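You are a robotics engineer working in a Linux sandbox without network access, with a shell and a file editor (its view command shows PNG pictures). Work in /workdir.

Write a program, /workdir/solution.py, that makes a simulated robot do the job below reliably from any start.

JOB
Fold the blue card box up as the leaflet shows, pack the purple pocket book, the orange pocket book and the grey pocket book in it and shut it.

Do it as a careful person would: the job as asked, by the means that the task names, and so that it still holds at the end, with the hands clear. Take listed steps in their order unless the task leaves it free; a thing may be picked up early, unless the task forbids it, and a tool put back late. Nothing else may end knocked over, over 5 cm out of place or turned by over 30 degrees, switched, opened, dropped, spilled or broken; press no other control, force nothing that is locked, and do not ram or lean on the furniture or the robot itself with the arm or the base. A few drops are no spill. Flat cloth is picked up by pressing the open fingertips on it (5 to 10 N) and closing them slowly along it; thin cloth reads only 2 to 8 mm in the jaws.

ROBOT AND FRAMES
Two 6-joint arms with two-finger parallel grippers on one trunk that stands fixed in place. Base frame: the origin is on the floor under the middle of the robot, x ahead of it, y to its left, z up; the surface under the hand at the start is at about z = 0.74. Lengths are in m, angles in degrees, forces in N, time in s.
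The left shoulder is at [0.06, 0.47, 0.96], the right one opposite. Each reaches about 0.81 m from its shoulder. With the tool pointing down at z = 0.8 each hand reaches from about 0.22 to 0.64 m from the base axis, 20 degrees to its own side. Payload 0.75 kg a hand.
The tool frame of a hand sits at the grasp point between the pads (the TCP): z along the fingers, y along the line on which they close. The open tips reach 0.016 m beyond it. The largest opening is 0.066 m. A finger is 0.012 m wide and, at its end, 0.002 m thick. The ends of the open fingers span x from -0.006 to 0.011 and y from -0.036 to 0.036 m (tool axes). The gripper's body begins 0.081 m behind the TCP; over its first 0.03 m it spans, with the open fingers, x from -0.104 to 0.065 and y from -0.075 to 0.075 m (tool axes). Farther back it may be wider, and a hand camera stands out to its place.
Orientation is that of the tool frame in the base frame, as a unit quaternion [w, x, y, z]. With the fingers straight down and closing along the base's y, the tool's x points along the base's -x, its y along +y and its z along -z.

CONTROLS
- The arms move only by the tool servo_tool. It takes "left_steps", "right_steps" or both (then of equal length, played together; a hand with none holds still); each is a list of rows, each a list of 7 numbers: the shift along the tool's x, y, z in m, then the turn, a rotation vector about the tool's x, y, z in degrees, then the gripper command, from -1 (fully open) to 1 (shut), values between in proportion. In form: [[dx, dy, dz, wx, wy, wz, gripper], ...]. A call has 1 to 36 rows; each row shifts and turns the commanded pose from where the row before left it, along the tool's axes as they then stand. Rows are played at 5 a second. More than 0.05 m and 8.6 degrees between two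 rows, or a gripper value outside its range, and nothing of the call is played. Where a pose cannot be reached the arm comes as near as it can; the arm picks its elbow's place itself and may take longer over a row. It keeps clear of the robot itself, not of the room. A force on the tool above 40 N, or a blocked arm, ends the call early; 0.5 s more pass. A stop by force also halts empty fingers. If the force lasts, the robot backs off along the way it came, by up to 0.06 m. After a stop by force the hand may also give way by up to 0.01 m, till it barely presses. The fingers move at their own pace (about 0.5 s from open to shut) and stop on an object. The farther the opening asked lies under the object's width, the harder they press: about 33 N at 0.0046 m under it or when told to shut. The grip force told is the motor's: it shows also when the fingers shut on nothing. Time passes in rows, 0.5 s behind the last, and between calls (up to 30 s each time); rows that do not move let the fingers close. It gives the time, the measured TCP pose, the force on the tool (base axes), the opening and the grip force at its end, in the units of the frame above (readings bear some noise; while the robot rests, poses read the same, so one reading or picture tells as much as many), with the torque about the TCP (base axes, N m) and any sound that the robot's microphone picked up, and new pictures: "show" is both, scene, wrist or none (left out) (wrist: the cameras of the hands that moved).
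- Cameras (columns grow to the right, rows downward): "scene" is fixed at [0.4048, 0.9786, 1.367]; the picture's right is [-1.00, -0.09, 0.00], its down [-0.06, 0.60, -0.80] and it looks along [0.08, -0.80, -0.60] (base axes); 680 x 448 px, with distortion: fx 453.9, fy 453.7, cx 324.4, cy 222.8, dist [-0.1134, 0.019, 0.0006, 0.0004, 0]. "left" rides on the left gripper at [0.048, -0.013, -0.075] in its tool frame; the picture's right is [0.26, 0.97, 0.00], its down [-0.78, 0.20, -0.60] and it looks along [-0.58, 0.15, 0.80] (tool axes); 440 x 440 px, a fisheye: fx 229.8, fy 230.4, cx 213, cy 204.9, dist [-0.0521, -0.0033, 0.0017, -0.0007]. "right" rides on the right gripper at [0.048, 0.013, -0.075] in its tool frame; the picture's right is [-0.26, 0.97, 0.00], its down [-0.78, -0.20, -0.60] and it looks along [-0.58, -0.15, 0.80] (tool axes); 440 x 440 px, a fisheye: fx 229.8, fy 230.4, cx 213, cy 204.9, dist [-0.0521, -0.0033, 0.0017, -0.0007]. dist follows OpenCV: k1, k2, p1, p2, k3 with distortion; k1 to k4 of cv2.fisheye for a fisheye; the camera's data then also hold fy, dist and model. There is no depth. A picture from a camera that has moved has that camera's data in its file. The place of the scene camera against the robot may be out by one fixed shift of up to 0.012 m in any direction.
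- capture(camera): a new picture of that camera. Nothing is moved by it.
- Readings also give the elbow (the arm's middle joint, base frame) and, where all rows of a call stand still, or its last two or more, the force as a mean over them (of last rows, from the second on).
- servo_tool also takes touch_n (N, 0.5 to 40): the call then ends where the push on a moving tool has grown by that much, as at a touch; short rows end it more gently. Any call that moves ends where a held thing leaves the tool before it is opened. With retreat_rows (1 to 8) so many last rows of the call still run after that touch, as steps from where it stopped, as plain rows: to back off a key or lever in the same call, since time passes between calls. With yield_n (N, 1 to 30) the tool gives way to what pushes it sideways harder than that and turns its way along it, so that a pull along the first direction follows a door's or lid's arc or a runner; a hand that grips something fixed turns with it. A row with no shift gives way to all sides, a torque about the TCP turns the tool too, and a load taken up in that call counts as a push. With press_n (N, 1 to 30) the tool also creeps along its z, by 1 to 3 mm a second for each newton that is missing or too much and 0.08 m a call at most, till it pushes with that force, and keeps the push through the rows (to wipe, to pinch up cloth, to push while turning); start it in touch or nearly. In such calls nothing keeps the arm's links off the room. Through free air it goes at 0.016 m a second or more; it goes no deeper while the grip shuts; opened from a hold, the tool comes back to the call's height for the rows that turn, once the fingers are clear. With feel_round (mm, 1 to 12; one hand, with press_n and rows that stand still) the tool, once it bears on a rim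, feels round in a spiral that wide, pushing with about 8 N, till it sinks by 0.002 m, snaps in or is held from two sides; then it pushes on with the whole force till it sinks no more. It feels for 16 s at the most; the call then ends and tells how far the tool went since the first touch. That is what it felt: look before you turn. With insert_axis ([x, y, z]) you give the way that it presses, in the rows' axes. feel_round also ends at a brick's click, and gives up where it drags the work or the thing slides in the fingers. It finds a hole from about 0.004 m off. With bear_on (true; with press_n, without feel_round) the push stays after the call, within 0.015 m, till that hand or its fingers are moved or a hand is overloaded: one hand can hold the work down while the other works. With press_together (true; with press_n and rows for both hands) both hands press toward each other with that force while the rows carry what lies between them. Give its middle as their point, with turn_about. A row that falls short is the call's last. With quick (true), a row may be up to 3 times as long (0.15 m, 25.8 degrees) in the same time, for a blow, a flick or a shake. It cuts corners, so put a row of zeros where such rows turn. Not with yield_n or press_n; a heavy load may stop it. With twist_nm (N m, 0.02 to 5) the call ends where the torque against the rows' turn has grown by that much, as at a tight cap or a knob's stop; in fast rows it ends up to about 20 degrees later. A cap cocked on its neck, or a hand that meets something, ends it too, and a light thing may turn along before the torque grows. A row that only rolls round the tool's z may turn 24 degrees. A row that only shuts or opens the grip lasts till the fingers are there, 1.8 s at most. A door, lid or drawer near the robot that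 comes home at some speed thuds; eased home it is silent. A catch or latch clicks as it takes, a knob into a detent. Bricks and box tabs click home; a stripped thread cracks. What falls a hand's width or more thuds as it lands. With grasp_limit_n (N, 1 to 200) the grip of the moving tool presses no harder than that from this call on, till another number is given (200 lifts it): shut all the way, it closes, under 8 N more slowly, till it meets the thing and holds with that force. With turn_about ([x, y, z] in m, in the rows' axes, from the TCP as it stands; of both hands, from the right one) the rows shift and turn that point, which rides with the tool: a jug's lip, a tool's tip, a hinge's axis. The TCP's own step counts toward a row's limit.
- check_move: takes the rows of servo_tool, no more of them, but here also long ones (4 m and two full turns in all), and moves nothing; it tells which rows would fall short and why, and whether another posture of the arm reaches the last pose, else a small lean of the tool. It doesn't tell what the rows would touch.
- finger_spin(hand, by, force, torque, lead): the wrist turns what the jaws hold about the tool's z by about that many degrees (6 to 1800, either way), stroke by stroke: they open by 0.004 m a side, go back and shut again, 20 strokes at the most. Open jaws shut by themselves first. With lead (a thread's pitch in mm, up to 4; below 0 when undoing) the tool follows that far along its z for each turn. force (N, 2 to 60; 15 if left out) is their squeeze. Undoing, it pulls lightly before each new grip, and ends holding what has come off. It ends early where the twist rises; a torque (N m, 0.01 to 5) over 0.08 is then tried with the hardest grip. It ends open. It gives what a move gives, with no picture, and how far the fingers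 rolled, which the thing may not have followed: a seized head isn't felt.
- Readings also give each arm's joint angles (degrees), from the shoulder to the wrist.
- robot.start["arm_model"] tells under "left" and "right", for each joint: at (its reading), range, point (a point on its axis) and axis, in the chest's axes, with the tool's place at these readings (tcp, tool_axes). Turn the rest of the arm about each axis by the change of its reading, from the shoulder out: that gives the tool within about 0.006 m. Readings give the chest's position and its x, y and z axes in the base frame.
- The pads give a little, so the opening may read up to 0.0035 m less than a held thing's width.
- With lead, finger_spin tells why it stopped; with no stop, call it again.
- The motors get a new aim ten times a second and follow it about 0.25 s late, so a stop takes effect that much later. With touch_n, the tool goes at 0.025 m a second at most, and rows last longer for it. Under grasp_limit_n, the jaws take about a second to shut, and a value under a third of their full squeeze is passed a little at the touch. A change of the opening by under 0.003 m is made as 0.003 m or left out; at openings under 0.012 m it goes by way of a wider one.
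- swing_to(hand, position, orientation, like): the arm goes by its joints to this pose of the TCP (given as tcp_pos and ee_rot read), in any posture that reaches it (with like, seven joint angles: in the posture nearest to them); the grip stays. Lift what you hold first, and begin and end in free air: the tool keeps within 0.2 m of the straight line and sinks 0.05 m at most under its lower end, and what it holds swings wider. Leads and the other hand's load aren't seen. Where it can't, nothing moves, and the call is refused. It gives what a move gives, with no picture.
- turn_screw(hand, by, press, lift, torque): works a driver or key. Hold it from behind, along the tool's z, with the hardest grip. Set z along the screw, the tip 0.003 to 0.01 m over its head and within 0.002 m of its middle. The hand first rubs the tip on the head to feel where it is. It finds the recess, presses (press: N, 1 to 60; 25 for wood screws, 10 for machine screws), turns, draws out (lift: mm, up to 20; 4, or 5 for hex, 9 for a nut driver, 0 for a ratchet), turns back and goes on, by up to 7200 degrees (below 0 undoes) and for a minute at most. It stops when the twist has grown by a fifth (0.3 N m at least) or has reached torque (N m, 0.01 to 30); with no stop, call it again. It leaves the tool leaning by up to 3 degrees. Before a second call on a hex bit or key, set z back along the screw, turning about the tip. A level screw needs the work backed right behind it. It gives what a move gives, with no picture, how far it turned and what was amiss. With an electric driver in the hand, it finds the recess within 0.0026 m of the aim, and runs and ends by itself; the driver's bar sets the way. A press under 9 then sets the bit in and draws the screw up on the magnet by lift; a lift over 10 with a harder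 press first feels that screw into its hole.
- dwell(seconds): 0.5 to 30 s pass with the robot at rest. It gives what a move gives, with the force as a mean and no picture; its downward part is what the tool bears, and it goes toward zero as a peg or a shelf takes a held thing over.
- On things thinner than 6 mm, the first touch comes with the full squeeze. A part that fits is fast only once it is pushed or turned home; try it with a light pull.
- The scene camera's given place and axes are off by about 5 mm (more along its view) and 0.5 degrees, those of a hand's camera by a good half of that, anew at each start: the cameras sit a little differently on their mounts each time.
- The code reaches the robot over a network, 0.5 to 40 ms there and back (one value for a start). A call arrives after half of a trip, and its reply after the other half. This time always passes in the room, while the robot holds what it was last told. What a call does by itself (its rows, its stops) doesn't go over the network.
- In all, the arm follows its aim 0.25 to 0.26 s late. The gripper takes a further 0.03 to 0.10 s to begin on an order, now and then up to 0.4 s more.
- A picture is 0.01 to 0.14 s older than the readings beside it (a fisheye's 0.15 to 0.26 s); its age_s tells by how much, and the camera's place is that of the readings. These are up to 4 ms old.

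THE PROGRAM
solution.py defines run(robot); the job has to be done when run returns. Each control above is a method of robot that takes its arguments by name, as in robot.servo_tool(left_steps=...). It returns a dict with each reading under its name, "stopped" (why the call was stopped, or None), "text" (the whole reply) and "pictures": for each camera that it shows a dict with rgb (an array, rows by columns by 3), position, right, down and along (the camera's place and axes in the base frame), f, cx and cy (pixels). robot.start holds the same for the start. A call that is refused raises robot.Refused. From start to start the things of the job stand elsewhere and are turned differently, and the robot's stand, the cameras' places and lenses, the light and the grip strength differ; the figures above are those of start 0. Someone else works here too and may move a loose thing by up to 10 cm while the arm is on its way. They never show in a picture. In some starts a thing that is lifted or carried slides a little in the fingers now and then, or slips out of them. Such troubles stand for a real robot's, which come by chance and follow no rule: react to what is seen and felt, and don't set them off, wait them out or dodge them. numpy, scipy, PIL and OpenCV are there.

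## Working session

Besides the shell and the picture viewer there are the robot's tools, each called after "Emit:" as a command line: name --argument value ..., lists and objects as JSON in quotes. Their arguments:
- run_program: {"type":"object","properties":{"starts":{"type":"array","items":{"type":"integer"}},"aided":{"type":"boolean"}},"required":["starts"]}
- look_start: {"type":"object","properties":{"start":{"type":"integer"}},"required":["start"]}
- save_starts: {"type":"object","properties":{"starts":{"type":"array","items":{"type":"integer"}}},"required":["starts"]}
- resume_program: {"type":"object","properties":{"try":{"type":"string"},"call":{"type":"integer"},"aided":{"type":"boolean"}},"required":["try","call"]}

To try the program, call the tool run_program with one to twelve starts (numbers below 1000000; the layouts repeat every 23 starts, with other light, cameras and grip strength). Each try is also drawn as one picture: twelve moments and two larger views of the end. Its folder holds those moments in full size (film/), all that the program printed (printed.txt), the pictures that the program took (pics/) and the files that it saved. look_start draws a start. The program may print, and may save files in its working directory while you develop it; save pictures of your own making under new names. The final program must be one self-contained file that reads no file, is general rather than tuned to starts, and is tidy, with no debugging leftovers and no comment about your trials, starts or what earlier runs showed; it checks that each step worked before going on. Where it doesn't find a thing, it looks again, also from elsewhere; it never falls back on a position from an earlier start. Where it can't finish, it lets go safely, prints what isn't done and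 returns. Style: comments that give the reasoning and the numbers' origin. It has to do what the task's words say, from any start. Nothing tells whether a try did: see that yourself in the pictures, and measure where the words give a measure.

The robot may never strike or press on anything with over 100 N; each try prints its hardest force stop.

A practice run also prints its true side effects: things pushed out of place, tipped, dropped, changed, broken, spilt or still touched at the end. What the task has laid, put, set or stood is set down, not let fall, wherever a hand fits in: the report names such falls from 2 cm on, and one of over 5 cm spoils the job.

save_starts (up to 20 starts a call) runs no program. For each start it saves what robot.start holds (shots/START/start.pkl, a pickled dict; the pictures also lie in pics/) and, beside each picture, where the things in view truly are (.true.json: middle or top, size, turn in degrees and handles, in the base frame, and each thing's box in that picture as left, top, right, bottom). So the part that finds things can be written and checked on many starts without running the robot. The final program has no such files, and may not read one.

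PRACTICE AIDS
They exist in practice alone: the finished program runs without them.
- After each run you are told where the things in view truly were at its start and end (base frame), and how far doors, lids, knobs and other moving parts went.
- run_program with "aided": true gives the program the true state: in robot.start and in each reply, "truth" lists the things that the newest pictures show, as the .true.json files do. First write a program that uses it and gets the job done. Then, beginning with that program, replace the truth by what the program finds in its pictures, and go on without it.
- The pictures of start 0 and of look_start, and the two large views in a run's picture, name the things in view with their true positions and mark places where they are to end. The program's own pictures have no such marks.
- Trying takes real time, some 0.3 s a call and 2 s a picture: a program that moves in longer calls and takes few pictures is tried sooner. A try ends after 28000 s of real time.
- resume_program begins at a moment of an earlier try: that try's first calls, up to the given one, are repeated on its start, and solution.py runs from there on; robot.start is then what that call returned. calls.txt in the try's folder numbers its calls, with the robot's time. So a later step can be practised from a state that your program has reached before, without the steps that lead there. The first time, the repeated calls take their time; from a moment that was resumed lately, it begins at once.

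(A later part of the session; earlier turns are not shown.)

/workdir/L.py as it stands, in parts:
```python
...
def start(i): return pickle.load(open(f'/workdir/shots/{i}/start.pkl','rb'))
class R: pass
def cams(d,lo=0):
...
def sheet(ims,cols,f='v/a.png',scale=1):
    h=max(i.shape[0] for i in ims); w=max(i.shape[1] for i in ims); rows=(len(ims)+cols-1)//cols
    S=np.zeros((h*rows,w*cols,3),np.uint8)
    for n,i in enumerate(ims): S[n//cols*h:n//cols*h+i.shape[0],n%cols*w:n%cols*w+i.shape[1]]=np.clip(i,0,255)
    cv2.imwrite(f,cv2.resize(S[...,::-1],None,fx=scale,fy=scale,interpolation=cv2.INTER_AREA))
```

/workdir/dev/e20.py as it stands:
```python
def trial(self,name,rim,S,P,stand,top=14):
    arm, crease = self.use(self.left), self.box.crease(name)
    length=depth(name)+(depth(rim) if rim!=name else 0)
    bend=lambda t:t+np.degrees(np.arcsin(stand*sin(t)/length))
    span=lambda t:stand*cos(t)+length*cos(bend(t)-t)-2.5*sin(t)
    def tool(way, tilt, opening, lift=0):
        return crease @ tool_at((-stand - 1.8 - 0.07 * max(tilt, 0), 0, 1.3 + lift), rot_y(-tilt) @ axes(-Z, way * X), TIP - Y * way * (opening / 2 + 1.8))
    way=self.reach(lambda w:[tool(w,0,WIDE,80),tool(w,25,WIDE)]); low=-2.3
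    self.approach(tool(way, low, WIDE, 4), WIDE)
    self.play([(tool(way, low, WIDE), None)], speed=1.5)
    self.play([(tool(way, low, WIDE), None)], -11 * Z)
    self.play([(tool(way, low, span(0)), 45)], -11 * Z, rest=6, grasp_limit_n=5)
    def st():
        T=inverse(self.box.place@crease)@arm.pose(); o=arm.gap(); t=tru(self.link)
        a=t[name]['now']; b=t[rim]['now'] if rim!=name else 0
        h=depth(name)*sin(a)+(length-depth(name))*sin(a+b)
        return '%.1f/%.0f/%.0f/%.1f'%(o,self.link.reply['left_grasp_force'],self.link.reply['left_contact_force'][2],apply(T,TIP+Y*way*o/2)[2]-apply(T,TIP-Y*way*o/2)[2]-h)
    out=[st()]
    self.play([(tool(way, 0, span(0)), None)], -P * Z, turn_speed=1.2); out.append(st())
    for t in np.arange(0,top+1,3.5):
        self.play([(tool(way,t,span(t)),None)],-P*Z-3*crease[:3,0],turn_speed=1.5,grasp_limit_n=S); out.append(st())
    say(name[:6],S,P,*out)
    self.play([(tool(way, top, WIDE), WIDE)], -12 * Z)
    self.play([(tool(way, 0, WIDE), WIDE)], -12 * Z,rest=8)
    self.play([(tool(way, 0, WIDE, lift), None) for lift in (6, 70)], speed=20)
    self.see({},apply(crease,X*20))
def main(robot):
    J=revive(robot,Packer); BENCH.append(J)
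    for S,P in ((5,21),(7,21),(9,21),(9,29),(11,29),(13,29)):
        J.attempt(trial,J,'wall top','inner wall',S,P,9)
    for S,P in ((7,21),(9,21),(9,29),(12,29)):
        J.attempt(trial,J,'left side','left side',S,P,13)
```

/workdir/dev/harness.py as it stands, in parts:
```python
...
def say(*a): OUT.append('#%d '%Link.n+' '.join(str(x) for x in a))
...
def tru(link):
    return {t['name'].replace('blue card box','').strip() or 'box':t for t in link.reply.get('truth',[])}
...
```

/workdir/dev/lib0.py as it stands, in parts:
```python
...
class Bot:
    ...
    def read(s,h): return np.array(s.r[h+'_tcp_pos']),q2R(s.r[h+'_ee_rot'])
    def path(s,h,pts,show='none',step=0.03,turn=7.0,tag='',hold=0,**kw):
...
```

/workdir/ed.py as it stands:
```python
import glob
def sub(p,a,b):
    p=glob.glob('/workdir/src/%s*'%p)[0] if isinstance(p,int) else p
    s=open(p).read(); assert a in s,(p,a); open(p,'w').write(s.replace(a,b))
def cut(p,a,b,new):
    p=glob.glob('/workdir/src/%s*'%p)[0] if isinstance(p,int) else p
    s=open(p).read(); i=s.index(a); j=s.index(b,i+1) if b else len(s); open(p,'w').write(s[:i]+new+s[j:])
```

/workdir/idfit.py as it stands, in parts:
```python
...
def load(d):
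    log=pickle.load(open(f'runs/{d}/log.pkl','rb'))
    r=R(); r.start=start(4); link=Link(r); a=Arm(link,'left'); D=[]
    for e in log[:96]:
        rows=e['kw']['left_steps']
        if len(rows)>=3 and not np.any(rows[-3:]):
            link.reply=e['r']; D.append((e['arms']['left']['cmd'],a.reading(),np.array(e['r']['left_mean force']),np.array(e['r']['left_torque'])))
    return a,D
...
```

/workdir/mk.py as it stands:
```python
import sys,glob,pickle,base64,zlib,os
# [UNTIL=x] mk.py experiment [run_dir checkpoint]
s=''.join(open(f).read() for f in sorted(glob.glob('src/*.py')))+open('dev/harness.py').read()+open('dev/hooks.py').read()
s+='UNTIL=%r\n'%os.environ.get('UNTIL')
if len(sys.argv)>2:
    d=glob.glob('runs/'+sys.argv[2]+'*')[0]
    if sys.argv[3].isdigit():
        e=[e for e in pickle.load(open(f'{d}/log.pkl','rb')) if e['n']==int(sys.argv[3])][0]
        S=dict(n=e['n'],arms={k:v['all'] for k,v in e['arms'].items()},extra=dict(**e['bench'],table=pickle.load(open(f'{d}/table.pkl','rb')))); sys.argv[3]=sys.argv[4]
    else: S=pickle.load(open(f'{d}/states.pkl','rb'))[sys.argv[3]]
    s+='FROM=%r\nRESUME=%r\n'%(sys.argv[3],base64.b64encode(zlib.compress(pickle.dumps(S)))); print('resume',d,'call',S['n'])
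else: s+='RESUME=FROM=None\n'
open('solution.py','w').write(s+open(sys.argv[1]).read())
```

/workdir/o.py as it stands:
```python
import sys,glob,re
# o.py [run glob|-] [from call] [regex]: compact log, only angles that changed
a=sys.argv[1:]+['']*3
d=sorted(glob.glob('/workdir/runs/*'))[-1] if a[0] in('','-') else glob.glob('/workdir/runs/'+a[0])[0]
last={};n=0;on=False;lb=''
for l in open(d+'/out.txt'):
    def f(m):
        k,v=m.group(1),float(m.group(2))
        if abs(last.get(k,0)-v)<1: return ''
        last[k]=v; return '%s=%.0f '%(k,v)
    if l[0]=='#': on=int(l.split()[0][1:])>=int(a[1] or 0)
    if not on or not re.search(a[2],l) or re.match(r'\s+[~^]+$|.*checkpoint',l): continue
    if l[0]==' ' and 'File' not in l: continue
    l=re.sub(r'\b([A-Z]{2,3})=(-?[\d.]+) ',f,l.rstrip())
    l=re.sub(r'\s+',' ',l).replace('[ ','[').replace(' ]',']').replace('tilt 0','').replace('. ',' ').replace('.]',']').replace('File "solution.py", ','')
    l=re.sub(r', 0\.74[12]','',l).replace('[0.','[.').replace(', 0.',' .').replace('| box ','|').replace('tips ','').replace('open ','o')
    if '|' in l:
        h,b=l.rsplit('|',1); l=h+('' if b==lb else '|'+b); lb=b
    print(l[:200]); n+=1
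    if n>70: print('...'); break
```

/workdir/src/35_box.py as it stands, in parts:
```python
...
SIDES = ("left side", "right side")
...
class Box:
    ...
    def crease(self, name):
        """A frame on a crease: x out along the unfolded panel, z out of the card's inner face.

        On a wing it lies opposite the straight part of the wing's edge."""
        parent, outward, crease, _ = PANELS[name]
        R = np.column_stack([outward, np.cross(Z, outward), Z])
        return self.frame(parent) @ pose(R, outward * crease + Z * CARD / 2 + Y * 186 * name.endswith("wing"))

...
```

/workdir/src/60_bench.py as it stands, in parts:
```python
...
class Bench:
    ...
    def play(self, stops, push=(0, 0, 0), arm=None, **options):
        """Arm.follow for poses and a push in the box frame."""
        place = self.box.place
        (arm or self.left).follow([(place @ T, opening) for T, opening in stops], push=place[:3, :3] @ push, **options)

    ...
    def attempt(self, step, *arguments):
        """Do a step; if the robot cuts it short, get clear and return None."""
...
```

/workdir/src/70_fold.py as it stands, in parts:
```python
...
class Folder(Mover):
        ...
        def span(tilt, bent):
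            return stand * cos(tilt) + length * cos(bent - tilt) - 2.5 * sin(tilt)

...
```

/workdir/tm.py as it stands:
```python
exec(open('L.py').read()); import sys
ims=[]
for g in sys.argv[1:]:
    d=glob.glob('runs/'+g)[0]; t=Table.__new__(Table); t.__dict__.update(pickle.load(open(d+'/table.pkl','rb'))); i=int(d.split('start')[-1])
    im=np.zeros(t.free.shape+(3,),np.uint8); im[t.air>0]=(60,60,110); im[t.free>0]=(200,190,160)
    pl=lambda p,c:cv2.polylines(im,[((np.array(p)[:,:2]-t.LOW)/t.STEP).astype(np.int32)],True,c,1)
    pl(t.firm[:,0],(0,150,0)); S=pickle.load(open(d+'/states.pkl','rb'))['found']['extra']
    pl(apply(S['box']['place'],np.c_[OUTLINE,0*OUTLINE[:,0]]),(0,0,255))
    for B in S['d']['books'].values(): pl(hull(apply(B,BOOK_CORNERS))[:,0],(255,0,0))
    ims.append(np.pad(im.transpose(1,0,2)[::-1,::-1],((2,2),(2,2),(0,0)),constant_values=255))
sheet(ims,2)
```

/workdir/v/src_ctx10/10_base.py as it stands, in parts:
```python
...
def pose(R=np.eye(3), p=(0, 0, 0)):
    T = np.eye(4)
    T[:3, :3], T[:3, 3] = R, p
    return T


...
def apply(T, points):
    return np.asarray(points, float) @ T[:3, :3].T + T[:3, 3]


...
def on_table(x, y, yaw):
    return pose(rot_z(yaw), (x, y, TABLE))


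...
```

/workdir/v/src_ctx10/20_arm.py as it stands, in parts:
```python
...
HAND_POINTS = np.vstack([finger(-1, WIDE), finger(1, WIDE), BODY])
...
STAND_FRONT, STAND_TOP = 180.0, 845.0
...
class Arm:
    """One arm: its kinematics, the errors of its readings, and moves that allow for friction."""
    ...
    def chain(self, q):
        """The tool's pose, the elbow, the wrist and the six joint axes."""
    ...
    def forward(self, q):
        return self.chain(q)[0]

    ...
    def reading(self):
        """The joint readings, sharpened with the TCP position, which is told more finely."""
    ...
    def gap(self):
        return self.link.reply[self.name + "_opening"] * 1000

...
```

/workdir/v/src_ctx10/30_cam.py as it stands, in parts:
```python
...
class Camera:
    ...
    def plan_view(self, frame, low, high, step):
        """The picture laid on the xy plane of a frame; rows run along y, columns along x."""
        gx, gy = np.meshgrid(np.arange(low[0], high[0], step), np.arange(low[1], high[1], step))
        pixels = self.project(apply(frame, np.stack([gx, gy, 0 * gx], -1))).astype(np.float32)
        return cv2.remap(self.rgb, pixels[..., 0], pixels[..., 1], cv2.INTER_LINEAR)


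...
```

```bash
cd /workdir && cat > fs.py <<'E'
# fs.py glob: calls that fell short
exec(open('L.py').read()); import sys
for d in sorted(glob.glob('runs/'+sys.argv[1])):
  link=R(); link.reply={}; k=0
  for e in pickle.load(open(d+'/log.pkl','rb')):
    link.reply={**link.reply,**e['r']}
    if 'out of reach' in e['r']['text'] and k<3:
        k+=1; n='left' if 'left_steps' in e['kw'] else 'right'; arm=Arm.__new__(Arm); arm.__dict__.update(e['arms'][n]['all']); arm.link=link
        T=arm.forward(arm.command); h=apply(T,HAND_POINTS); j=np.argmin(np.maximum(h[:,0]-STAND_FRONT,h[:,2]-STAND_TOP))
        print(d[5:],e['n'],[l[:260] for l in e['r']['text'].split('\n') if 'reach' in l],'\n  cmd',arm.command.round(),'at',arm.reading().round(),'tcp',T[:3,3].round(),'worst',h[j].round(),HAND_POINTS[j],'off',arm.offsets.round(1))
E
python3 fs.py '083*'; python3 - <<'E'
import sys; sys.path.insert(0,'/workdir')
from ed import *
p='/workdir/dev/e20.py'
sub(p,'S,P,stand,top=14','S,P,lat,drift,stand,top=14')
sub(p,"    self.play([(tool(way, 0, span(0)), None)], -P * Z, turn_speed=1.2)","    o=arm.gap()-span(0)\n    self.play([(tool(way, 0, span(0)+o), None)], -P * Z, turn_speed=1.2)")
sub(p,"[(tool(way,t,span(t)),None)],-P*Z-3*","[(pose(p=-drift*t*crease[:3,0])@tool(way,t,span(t)+o),None)],-P*Z-lat*")
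sub(p,"say(name[:6],S,P,*out)","say(name[:6],S,P,lat,drift,*out,np.round(np.linalg.norm(np.array(tru(self.link)['box']['centre'])-c0)*1000))")
sub(p,"    out=[st()]","    out=[st()]; c0=tru(self.link)['box']['centre']")
sub(p,"self.link.reply['left_contact_force'][2]","(self.box.place@crease)[:3,0]@self.link.reply['left_contact_force']")
cut(p,'    for S,P in ((5',None,'''    for a in ((9,23,7,0.25),(11,23,7,0.25),(9,23,9,0.5),(7,23,9,0.5)):
        for n in SIDES: J.attempt(trial,J,n,n,*a,13)
''')
E
python3 mk.py dev/e20.py 080_start11 found
```

```text
083_start11 69 ["left hand out of reach, approached as far as the arm can: row 6 (row 6: the arm would meet the robot's body; short by 0.004 m and 0.0 degrees)"] 
  cmd [ 25.   9. 153.  -1.  15. -83.] at [ 26.   7. 153.  -0.  17. -83.] tcp [249. 381. 762.] worst [165. 383. 838.] [-26.7 -75.  -80.5] off [-0.2  0.1 -0.1 -0.5  0.8  3.1]
083_start11 73 ["left hand out of reach, approached as far as the arm can: row 6 (row 6: the arm would meet the robot's body; short by 0.005 m and 0.0 degrees)"] 
  cmd [ 25.   9. 153.  -1.  15. -83.] at [ 25.   7. 153.  -0.  16. -84.] tcp [249. 382. 762.] worst [165. 383. 838.] [-26.7 -75.  -80.5] off [-0.2  0.1 -0.1 -0.5  0.8  3.1]
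083_start11 83 ["left hand out of reach, approached as far as the arm can: row 1 (row 1: the arm would meet the robot's body; short by 0.004 m and 1.0 degrees)"] 
  cmd [ 25.  12. 154.  -2.  12. -82.] at [ 26.   7. 153.   0.  16. -84.] tcp [240. 390. 750.] worst [158. 389. 828.] [-26.7 -75.  -80.5] off [-0.2  0.1 -0.1 -0.5  0.8  3.1]
resume runs/080_start11 call 55
```

Emit:
resume_program --try "080_start11" --call 55 --aided true

```text
start 11: the program ran to its end; ended at 307 s after 144 calls; force stops 0; side effects: none; picture: runs/084_start11/film.png
truly, at the start (base frame, m): blue card box middle [0.353, 0.349, 0.741], turned -107.0 degrees; purple pocket book middle [0.349, 0.001, 0.748], turned -69.0 degrees; blue card box inside top [0.355, 0.348, 0.743], turned -107.0 degrees; orange pocket book middle [0.529, 0.073, 0.748], turned -164.0 degrees; grey pocket book middle [0.424, -0.194, 0.748], turned -90.0 degrees; letter i block middle [0.295, -0.07, 0.752], turned -75.0 degrees; blue card box right side middle [0.316, 0.223, 0.741], turned to 0.0 degrees (shut 90.0, open 0.0); blue card box right back ear middle [0.4, 0.199, 0.741], turned to 0.0 degrees (shut 90.0, open 0.0); blue card box right front ear middle [0.23, 0.249, 0.741], turned to -0.0 degrees (shut 90.0, open 0.0); blue card box front wall middle [0.269, 0.374, 0.741], turned to -0.0 degrees (shut 90.0, open 0.0); blue card box back wall middle [0.438, 0.323, 0.741], turned to -0.0 degrees (shut 90.0, open 0.0); blue card box right lid wing middle [0.486, 0.184, 0.741], turned to 0.0 degrees (shut 90.0, open 0.0); blue card box wall top middle [0.242, 0.382, 0.741], turned to -0.0 degrees (shut 90.0, open 0.0); blue card box inner wall middle [0.217, 0.389, 0.741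], turned to -0.0 degrees (shut 90.0, open 0.0); blue card box left side middle [0.391, 0.474, 0.741], turned to 0.0 degrees (shut 90.0, open 0.0); blue card box left front ear middle [0.304, 0.499, 0.741], turned to -0.0 degrees (shut 90.0, open 0.0)
truly, at the end (base frame, m): blue card box middle [0.343, 0.334, 0.742], turned -105.0 degrees; purple pocket book middle [0.349, 0.001, 0.748], turned -69.0 degrees; blue card box inside top [0.345, 0.334, 0.743], turned -105.0 degrees; orange pocket book middle [0.529, 0.073, 0.748], turned -164.0 degrees; grey pocket book middle [0.424, -0.194, 0.748], turned -90.0 degrees; blue card box right side middle [0.309, 0.209, 0.745], turned to 8.8 degrees (shut 90.0, open 0.0); blue card box right back ear middle [0.393, 0.186, 0.745], turned to 0.0 degrees (shut 90.0, open 0.0); blue card box right front ear middle [0.222, 0.232, 0.745], turned to 0.0 degrees (shut 90.0, open 0.0); blue card box back wall middle [0.428, 0.311, 0.742], turned to 0.0 degrees (shut 90.0, open 0.0); blue card box front wall middle [0.258, 0.358, 0.742], turned to 0.1 degrees (shut 90.0, open 0.0); blue card box right lid wing middle [0.48, 0.173, 0.742], turned to 0.0 degrees (shut 90.0, open 0.0); blue card box wall top middle [0.231, 0.365, 0.742], turned to -0.0 degrees (shut 90.0, open 0.0); blue card box inner wall middle [0.205, 0.372, 0.742], turned to -0.0 degrees (shut 90.0, open 0.0); blue card box lid middle [0.508, 0.29, 0.742], turned to -0.0 degrees (shut 90.0, open 0.0); blue card box left side middle [0.377, 0.46, 0.744], turned to 6.9 degrees (shut 90.0, open 0.0); letter i block middle [0.295, -0.07, 0.752], turned -75.0 degrees
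truly, parts that move: blue card box right side turns from 90 (shut) to 0 (open) degrees: 0 at the start, 0 to 28.9 on the way, 8.8 at the end; blue card box right back ear turns from 90 (shut) to 0 (open) degrees: 0 at the start, 0 to 0 on the way, 0 at the end; blue card box right front ear turns from 90 (shut) to 0 (open) degrees: -0 at the start, -0 to -0 on the way, 0 at the end; blue card box front wall turns from 90 (shut) to 0 (open) degrees: -0 at the start, -0 to 0.1 on the way, 0.1 at the end; blue card box back wall turns from 90 (shut) to 0 (open) degrees: -0 at the start, -0 to -0 on the way, 0 at the end; blue card box right lid wing turns from 90 (shut) to 0 (open) degrees: 0 at the start, 0 to 0 on the way, 0 at the end; blue card box wall top turns from 90 (shut) to 0 (open) degrees: -0 at the start, -0 to -0 on the way, -0 at the end; blue card box inner wall turns from 90 (shut) to 0 (open) degrees: -0 at the start, -0 to -0 on the way, -0 at the end
```

```bash
cd /workdir && python3 o.py - 0 'wall t|left|right|Err|line'
```

```text
#70 left s 9 23 7 0.25 58.2/4/3/-2.3 58.2/4/3/-2.3 57.9/8/7/-2.3 57.6/7/7/-2.3 57.3/8/7/-2.4 57.0/7/7/-2.5 43.5/0/5/8.1 5.0
#90 right 9 23 7 0.25 61.5/5/5/-2.6 61.5/5/4/-2.6 61.2/8/7/-2.6 60.9/7/10/-2.5 59.7/8/7/-2.4 59.4/7/7/-2.4 59.1/8/8/-2.5 5.0
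#109 left s 11 23 7 0.25 59.4/6/3/-4.9 59.1/5/4/-4.9 59.1/8/7/-5.0 57.0/9/5/-4.9 56.7/9/5/-5.0 54.9/9/5/-4.4 53.1/8/6/-3.7 10.0
#126 right 11 23 7 0.25 61.2/5/2/-4.9 61.2/5/4/-5.0 60.9/8/7/-5.1 60.3/8/8/-5.1 59.7/8/8/-5.1 59.4/8/7/-5.1 58.8/8/8/-5.2 3.0
#142 left s 9 23 9 0.5 60.9/6/4/-5.9 60.6/6/3/-6.0 60.0/9/8/-5.9 60.0/8/9/-6.0 59.1/8/8/-6.1 58.8/7/9/-6.1 56.1/4/7/-4.9 11.0
#159 right 9 23 9 0.5 61.5/6/3/-7.3 61.5/6/3/-7.3 60.9/9/6/-7.3 60.6/8/10/-7.5 60.0/8/10/-7.4 59.1/8/8/-7.4 58.5/8/9/-7.4 6.0
#175 left s 7 23 9 0.5 61.2/4/2/-6.9 60.9/4/2/-7.1 60.6/8/7/-7.0 60.0/5/8/-7.1 59.7/5/9/-7.2 59.1/8/9/-7.2 57.6/8/7/-6.8 8.0
#194 right 7 23 9 0.5 61.5/5/3/-8.9 61.5/5/4/-9.0 61.2/8/9/-9.0 60.3/6/9/-9.3 59.7/4/10/-9.3 59.1/7/9/-9.3 58.8/6/10/-9.2 5.0
```

```bash
cd /workdir && cat > /tmp/a.py <<'E'
exec(open('L.py').read())
for d,ns in (('083',(104,105,106,107,108,111,140,141,142,143,144,147,148)),('084',(83,84,85,86,89))):
  link=R(); link.reply={}
  for e in pickle.load(open('runs/%s_start11/log.pkl'%d,'rb')):
    link.reply={**link.reply,**e['r']}
    if e['n'] in ns:
        a=Arm.__new__(Arm); a.__dict__.update(e['arms']['left']['all']); a.link=link; q=a.reading()
        T,el,wr,ax=a.chain(q); piv=np.array([a.shoulder,a.shoulder,el,wr,wr,wr]); F=np.array(link.reply['left_contact_force'])
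        tq=(ax*(np.cross(T[:3,3]-piv,F/1000)+link.reply['left_torque'])).sum(1)
        print(e['n'],'P',a.push.round(),'F',F.round(),'dz',(a.forward(a.command)-T)[:3,3].round(),'dq',(a.command-q)[:5].round(1),'tq',tq[:5].round(1),a.heading[:5])
  print(q.round())
E
python3 /tmp/a.py | sed -E 's/ +/ /g; s/\. / /g; s/\.\]/]/g'
```

```text
104 P [0 0 0] F [-1 -1 -4] dz [10 5 9] dq [-0.7 -1.2 -0.6 -0.1 -0.4] tq [ 0.2 1.6 0.9 0.1 -0 ] [-1 -1 -1 1 1]
105 P [0 0 0] F [ 0 0 18] dz [-4 4 -8] dq [-0.5 1 0.5 -0.6 -1.1] tq [ 0 -6.2 -2.7 0.2 0.5] [-1 1 1 1 -1]
106 P [ 0 0 -11] F [ 3 0 27] dz [ -9 4 -12] dq [-0.5 1.6 0.7 -0.8 -0.6] tq [ 0 -9.5 -5.2 0.3 0.1] [-1 1 1 1 -1]
107 P [ 0 0 -11] F [8 1 7] dz [-3 1 -2] dq [ 0.1 0.1 0.5 -0.9 -0.4] tq [-0.2 -3.7 -4.3 -0 -1.2] [ 1 -1 1 1 -1]
108 P [ 0 0 -21] F [ 9 -0 14] dz [-9 3 -9] dq [-0 1.1 0.7 -1.3 -0 ] tq [-0 -6.5 -6.1 0.4 -1.5] [ 1 -1 1 -1 -1]
111 P [ -1 -3 -21] F [ 5 2 16] dz [-10 -1 -9] dq [ 0.6 1 0.9 -0.9 -0.2] tq [-0.9 -6.4 -4.8 -0.2 -1 ] [ 1 -1 1 -1 -1]
140 P [0 0 0] F [-2 0 9] dz [ 2 4 -2] dq [-0.5 0.5 -0.3 -0.4 -0.4] tq [ 0 -2.7 -0.6 0.1 0.5] [-1 1 1 1 -1]
141 P [ 0 0 -11] F [ 1 2 14] dz [-3 4 -6] dq [-0.4 0.9 0.2 -0.8 -0.4] tq [-0.5 -4.9 -2.6 0.1 0 ] [-1 1 1 1 -1]
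142 P [ 0 0 -11] F [3 2 4] dz [-0 2 -0] dq [-0.1 0 0.1 -0.6 -0.3] tq [-0.5 -1.9 -1.8 -0.1 -0.4] [ 1 -1 1 1 -1]
143 P [ 0 0 -29] F [ 6 1 18] dz [-11 2 -10] dq [-0.1 1.1 1 -0.8 -0.4] tq [-0.6 -7.5 -5.8 0.2 -1.2] [ 1 -1 1 -1 -1]
144 P [ -1 -3 -29] F [ 8 4 15] dz [-12 -1 -10] dq [ 0.4 1.2 0.9 -0.7 -0 ] tq [-1.3 -6.8 -6.1 -0.2 -1.5] [ 1 -1 1 -1 -1]
147 P [ -1 -3 -29] F [ 6 3 19] dz [-11 -2 -9] dq [ 0.7 1.2 0.9 -0.4 0.2] tq [-1.1 -7.4 -5.3 -0.5 -0.7] [ 1 -1 1 -1 1]
148 P [ -1 -3 -29] F [ 6 3 15] dz [-11 -2 -9] dq [ 0.8 1.1 0.9 -0.4 0 ] tq [-1.1 -6.3 -4.8 -0.7 -0.7] [ 1 -1 1 -1 1]
[ 10 24 124 -24 33 13]
83 P [ 0 0 -11] F [ 0 -2 11] dz [-2 5 -5] dq [-0.3 0.6 0.5 -0.1 -0.1] tq [ 0.4 -4.4 -2.7 -0 -0.3] [-1 1 1 -1 -1]
84 P [ 0 0 -11] F [ 4 -6 10] dz [-1 4 -1] dq [-0.3 -0.1 0.4 0.1 -0 ] tq [ 0.6 -4.6 -4.4 0 -1 ] [-1 -1 1 -1 -1]
85 P [ 0 0 -23] F [ 4 -6 20] dz [-7 9 -8] dq [-0.5 0.7 1.3 0.6 -0.5] tq [ 0.4 -7.9 -5.9 -0.2 -0.8] [-1 -1 1 1 -1]
86 P [ 2 7 -23] F [ 3 -8 16] dz [ -5 17 -10] dq [-1.4 1.1 1.2 -0.3 0.6] tq [ 1.4 -7.4 -6.3 0.3 -1.6] [-1 -1 1 1 -1]
89 P [ 2 7 -23] F [ 2 -8 20] dz [-2 15 -9] dq [-1.9 1 1 0.1 0.2] tq [ 1.5 -8.2 -6.3 0.6 -1 ] [-1 -1 1 1 -1]
[ 38 23 124 19 29 3]
```

```bash
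cd /workdir && python3 o.py 082_start8 55 | cut -c1-120; python3 o.py 082_start0 280 'slide|see' | head -4| cut -c1-120;  python3 tm.py 082_start8
```

```text
#55 purple [(0.84, 594, -182), (0.77, 597, -179), (0.75, 597, -175), (0.1, 408, -187)]
#55 orange [(0.83, 408, -187), (0.82, 410, -188), (0.78, 410, -187), (0.49, 410, -186)]
#55 grey [(0.8, 337, -315), (0.78, 335, -316), (0.16, 586, -389), (0.14, 503, -84)]
#59 orange 0.68 [409 -188] err [7 3] 1
#64 carry right gap 53.1 h 44 tilt [0 0]
#72 orange 0.80 [440 -281] err [8 3] 2
#77 see 0.99 193 err [5.9 -1.6] 0.7 |[.47 .047] 66 
#77 slide [459.91 18.98] 112
#90 see 0.83 0 err [46.7 6.4] 36.3 |[.465 .007] 71 
#90 see 0.99 199 err [6.4 -3.5] 0.8 
#90 slide [432.08 46.67] 140
#102 see 0.69 0 err [34.9 20.8] 59.8 |[.427 .029] 76 
#102 see 0.99 197 err [5.7 -3.4] 0.7 
#102 slide [424.32 56.81] 151
#116 see 0.69 0 err [25.9 -17.6] 78.2 |[.424 .032] 77 
#116 see 0.99 195 err [4.9 -3.5] 0.8 
#116 slide [427.46 53.06] 145
#129 see 0.68 0 err [34.7 25.8] 63.8 |[.425 .031] 78 
#129 see 0.99 188 err [5.6 -3.8] 0.7 
#129 slide [428.23 52.5] 146
#140 see 0.68 0 err [39.3 29] 62.9 |[.429 .025] 79 
#140 see 0.99 194 err [5.5 -3.4] 0.8 
#140 slide [421.16 51.09] 155
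#154 see 0.69 0 err [61.6 25.2] 69.8 |[.425 .025] 81 
#154 see 0.99 163 err [5.4 -4.1] 0.7 
#154 slide [423.14 46.35] 44
#166 see 0.86 16 err [-22.3 3.8] -33.1 |[.421 .045] 80 
#166 see 0.99 169 err [4.4 -3.9] 0.9 
#166 slide [418.04 36.56] 43
#179 see 0.85 14 err [-22.4 6.3] -32.9 |[.422 .045] 80 
#179 see 0.99 173 err [4.7 -3.6] 0.9 
#179 slide [418.45 36.69] 43
#189 see 0.85 14 err [-23.1 5.5] -33.0 |[.423 .045] 80 
#189 see 0.99 169 err [4.6 -3.5] 0.8 
#189 Traceback (most recent call last):
 line 1889, in run
 line 1959, in main
 line 1945, in <lambda>
 line 1509, in fold
 line 1186, in attempt
 line 1473, in stroke
 line 1348, in reach
<run_path>.Failed: the box cannot be brought within reach

#289 see 0.99 170 err [3.9 0.1] -0.2 LS=92 RS=92 LFE=88 RFE=87 LBE=88 RBE=88 |[.441 .373] -43 
#304 see 0.99 159 err [3.8 0.7] -0.2 |[.442 .373] -43 
#317 see 0.99 159 err [3.8 0.2] -0.2 WT=2 |[.445 .382] -43 
#329 see 0.99 157 err [3.8 0.5] -0.3 IW=-1 |[.449 .39] -42 
```

View /workdir/v/a.png

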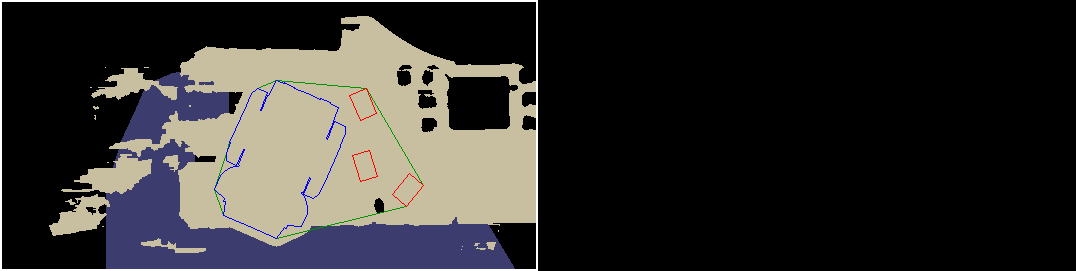

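```bash
cd /workdir && cat > /tmp/a.py <<'E'
exec(open('L.py').read())
C=[c for c in cams('runs/082_start8') if c.n<56 and c.name=='left']
C=sorted(C,key=lambda c:-c.pose[1,3])[:2]
ims=[cv2.resize(start(8)['pictures']['scene']['rgb'],(440,290))]+[c.plan_view(on_table(0,0,0),(100,-100),(900,900),2.5).transpose(1,0,2)[::-1,::-1] for c in C]
sheet(ims,3)
E
python3 /tmp/a.py
```

```text
(no output)
```

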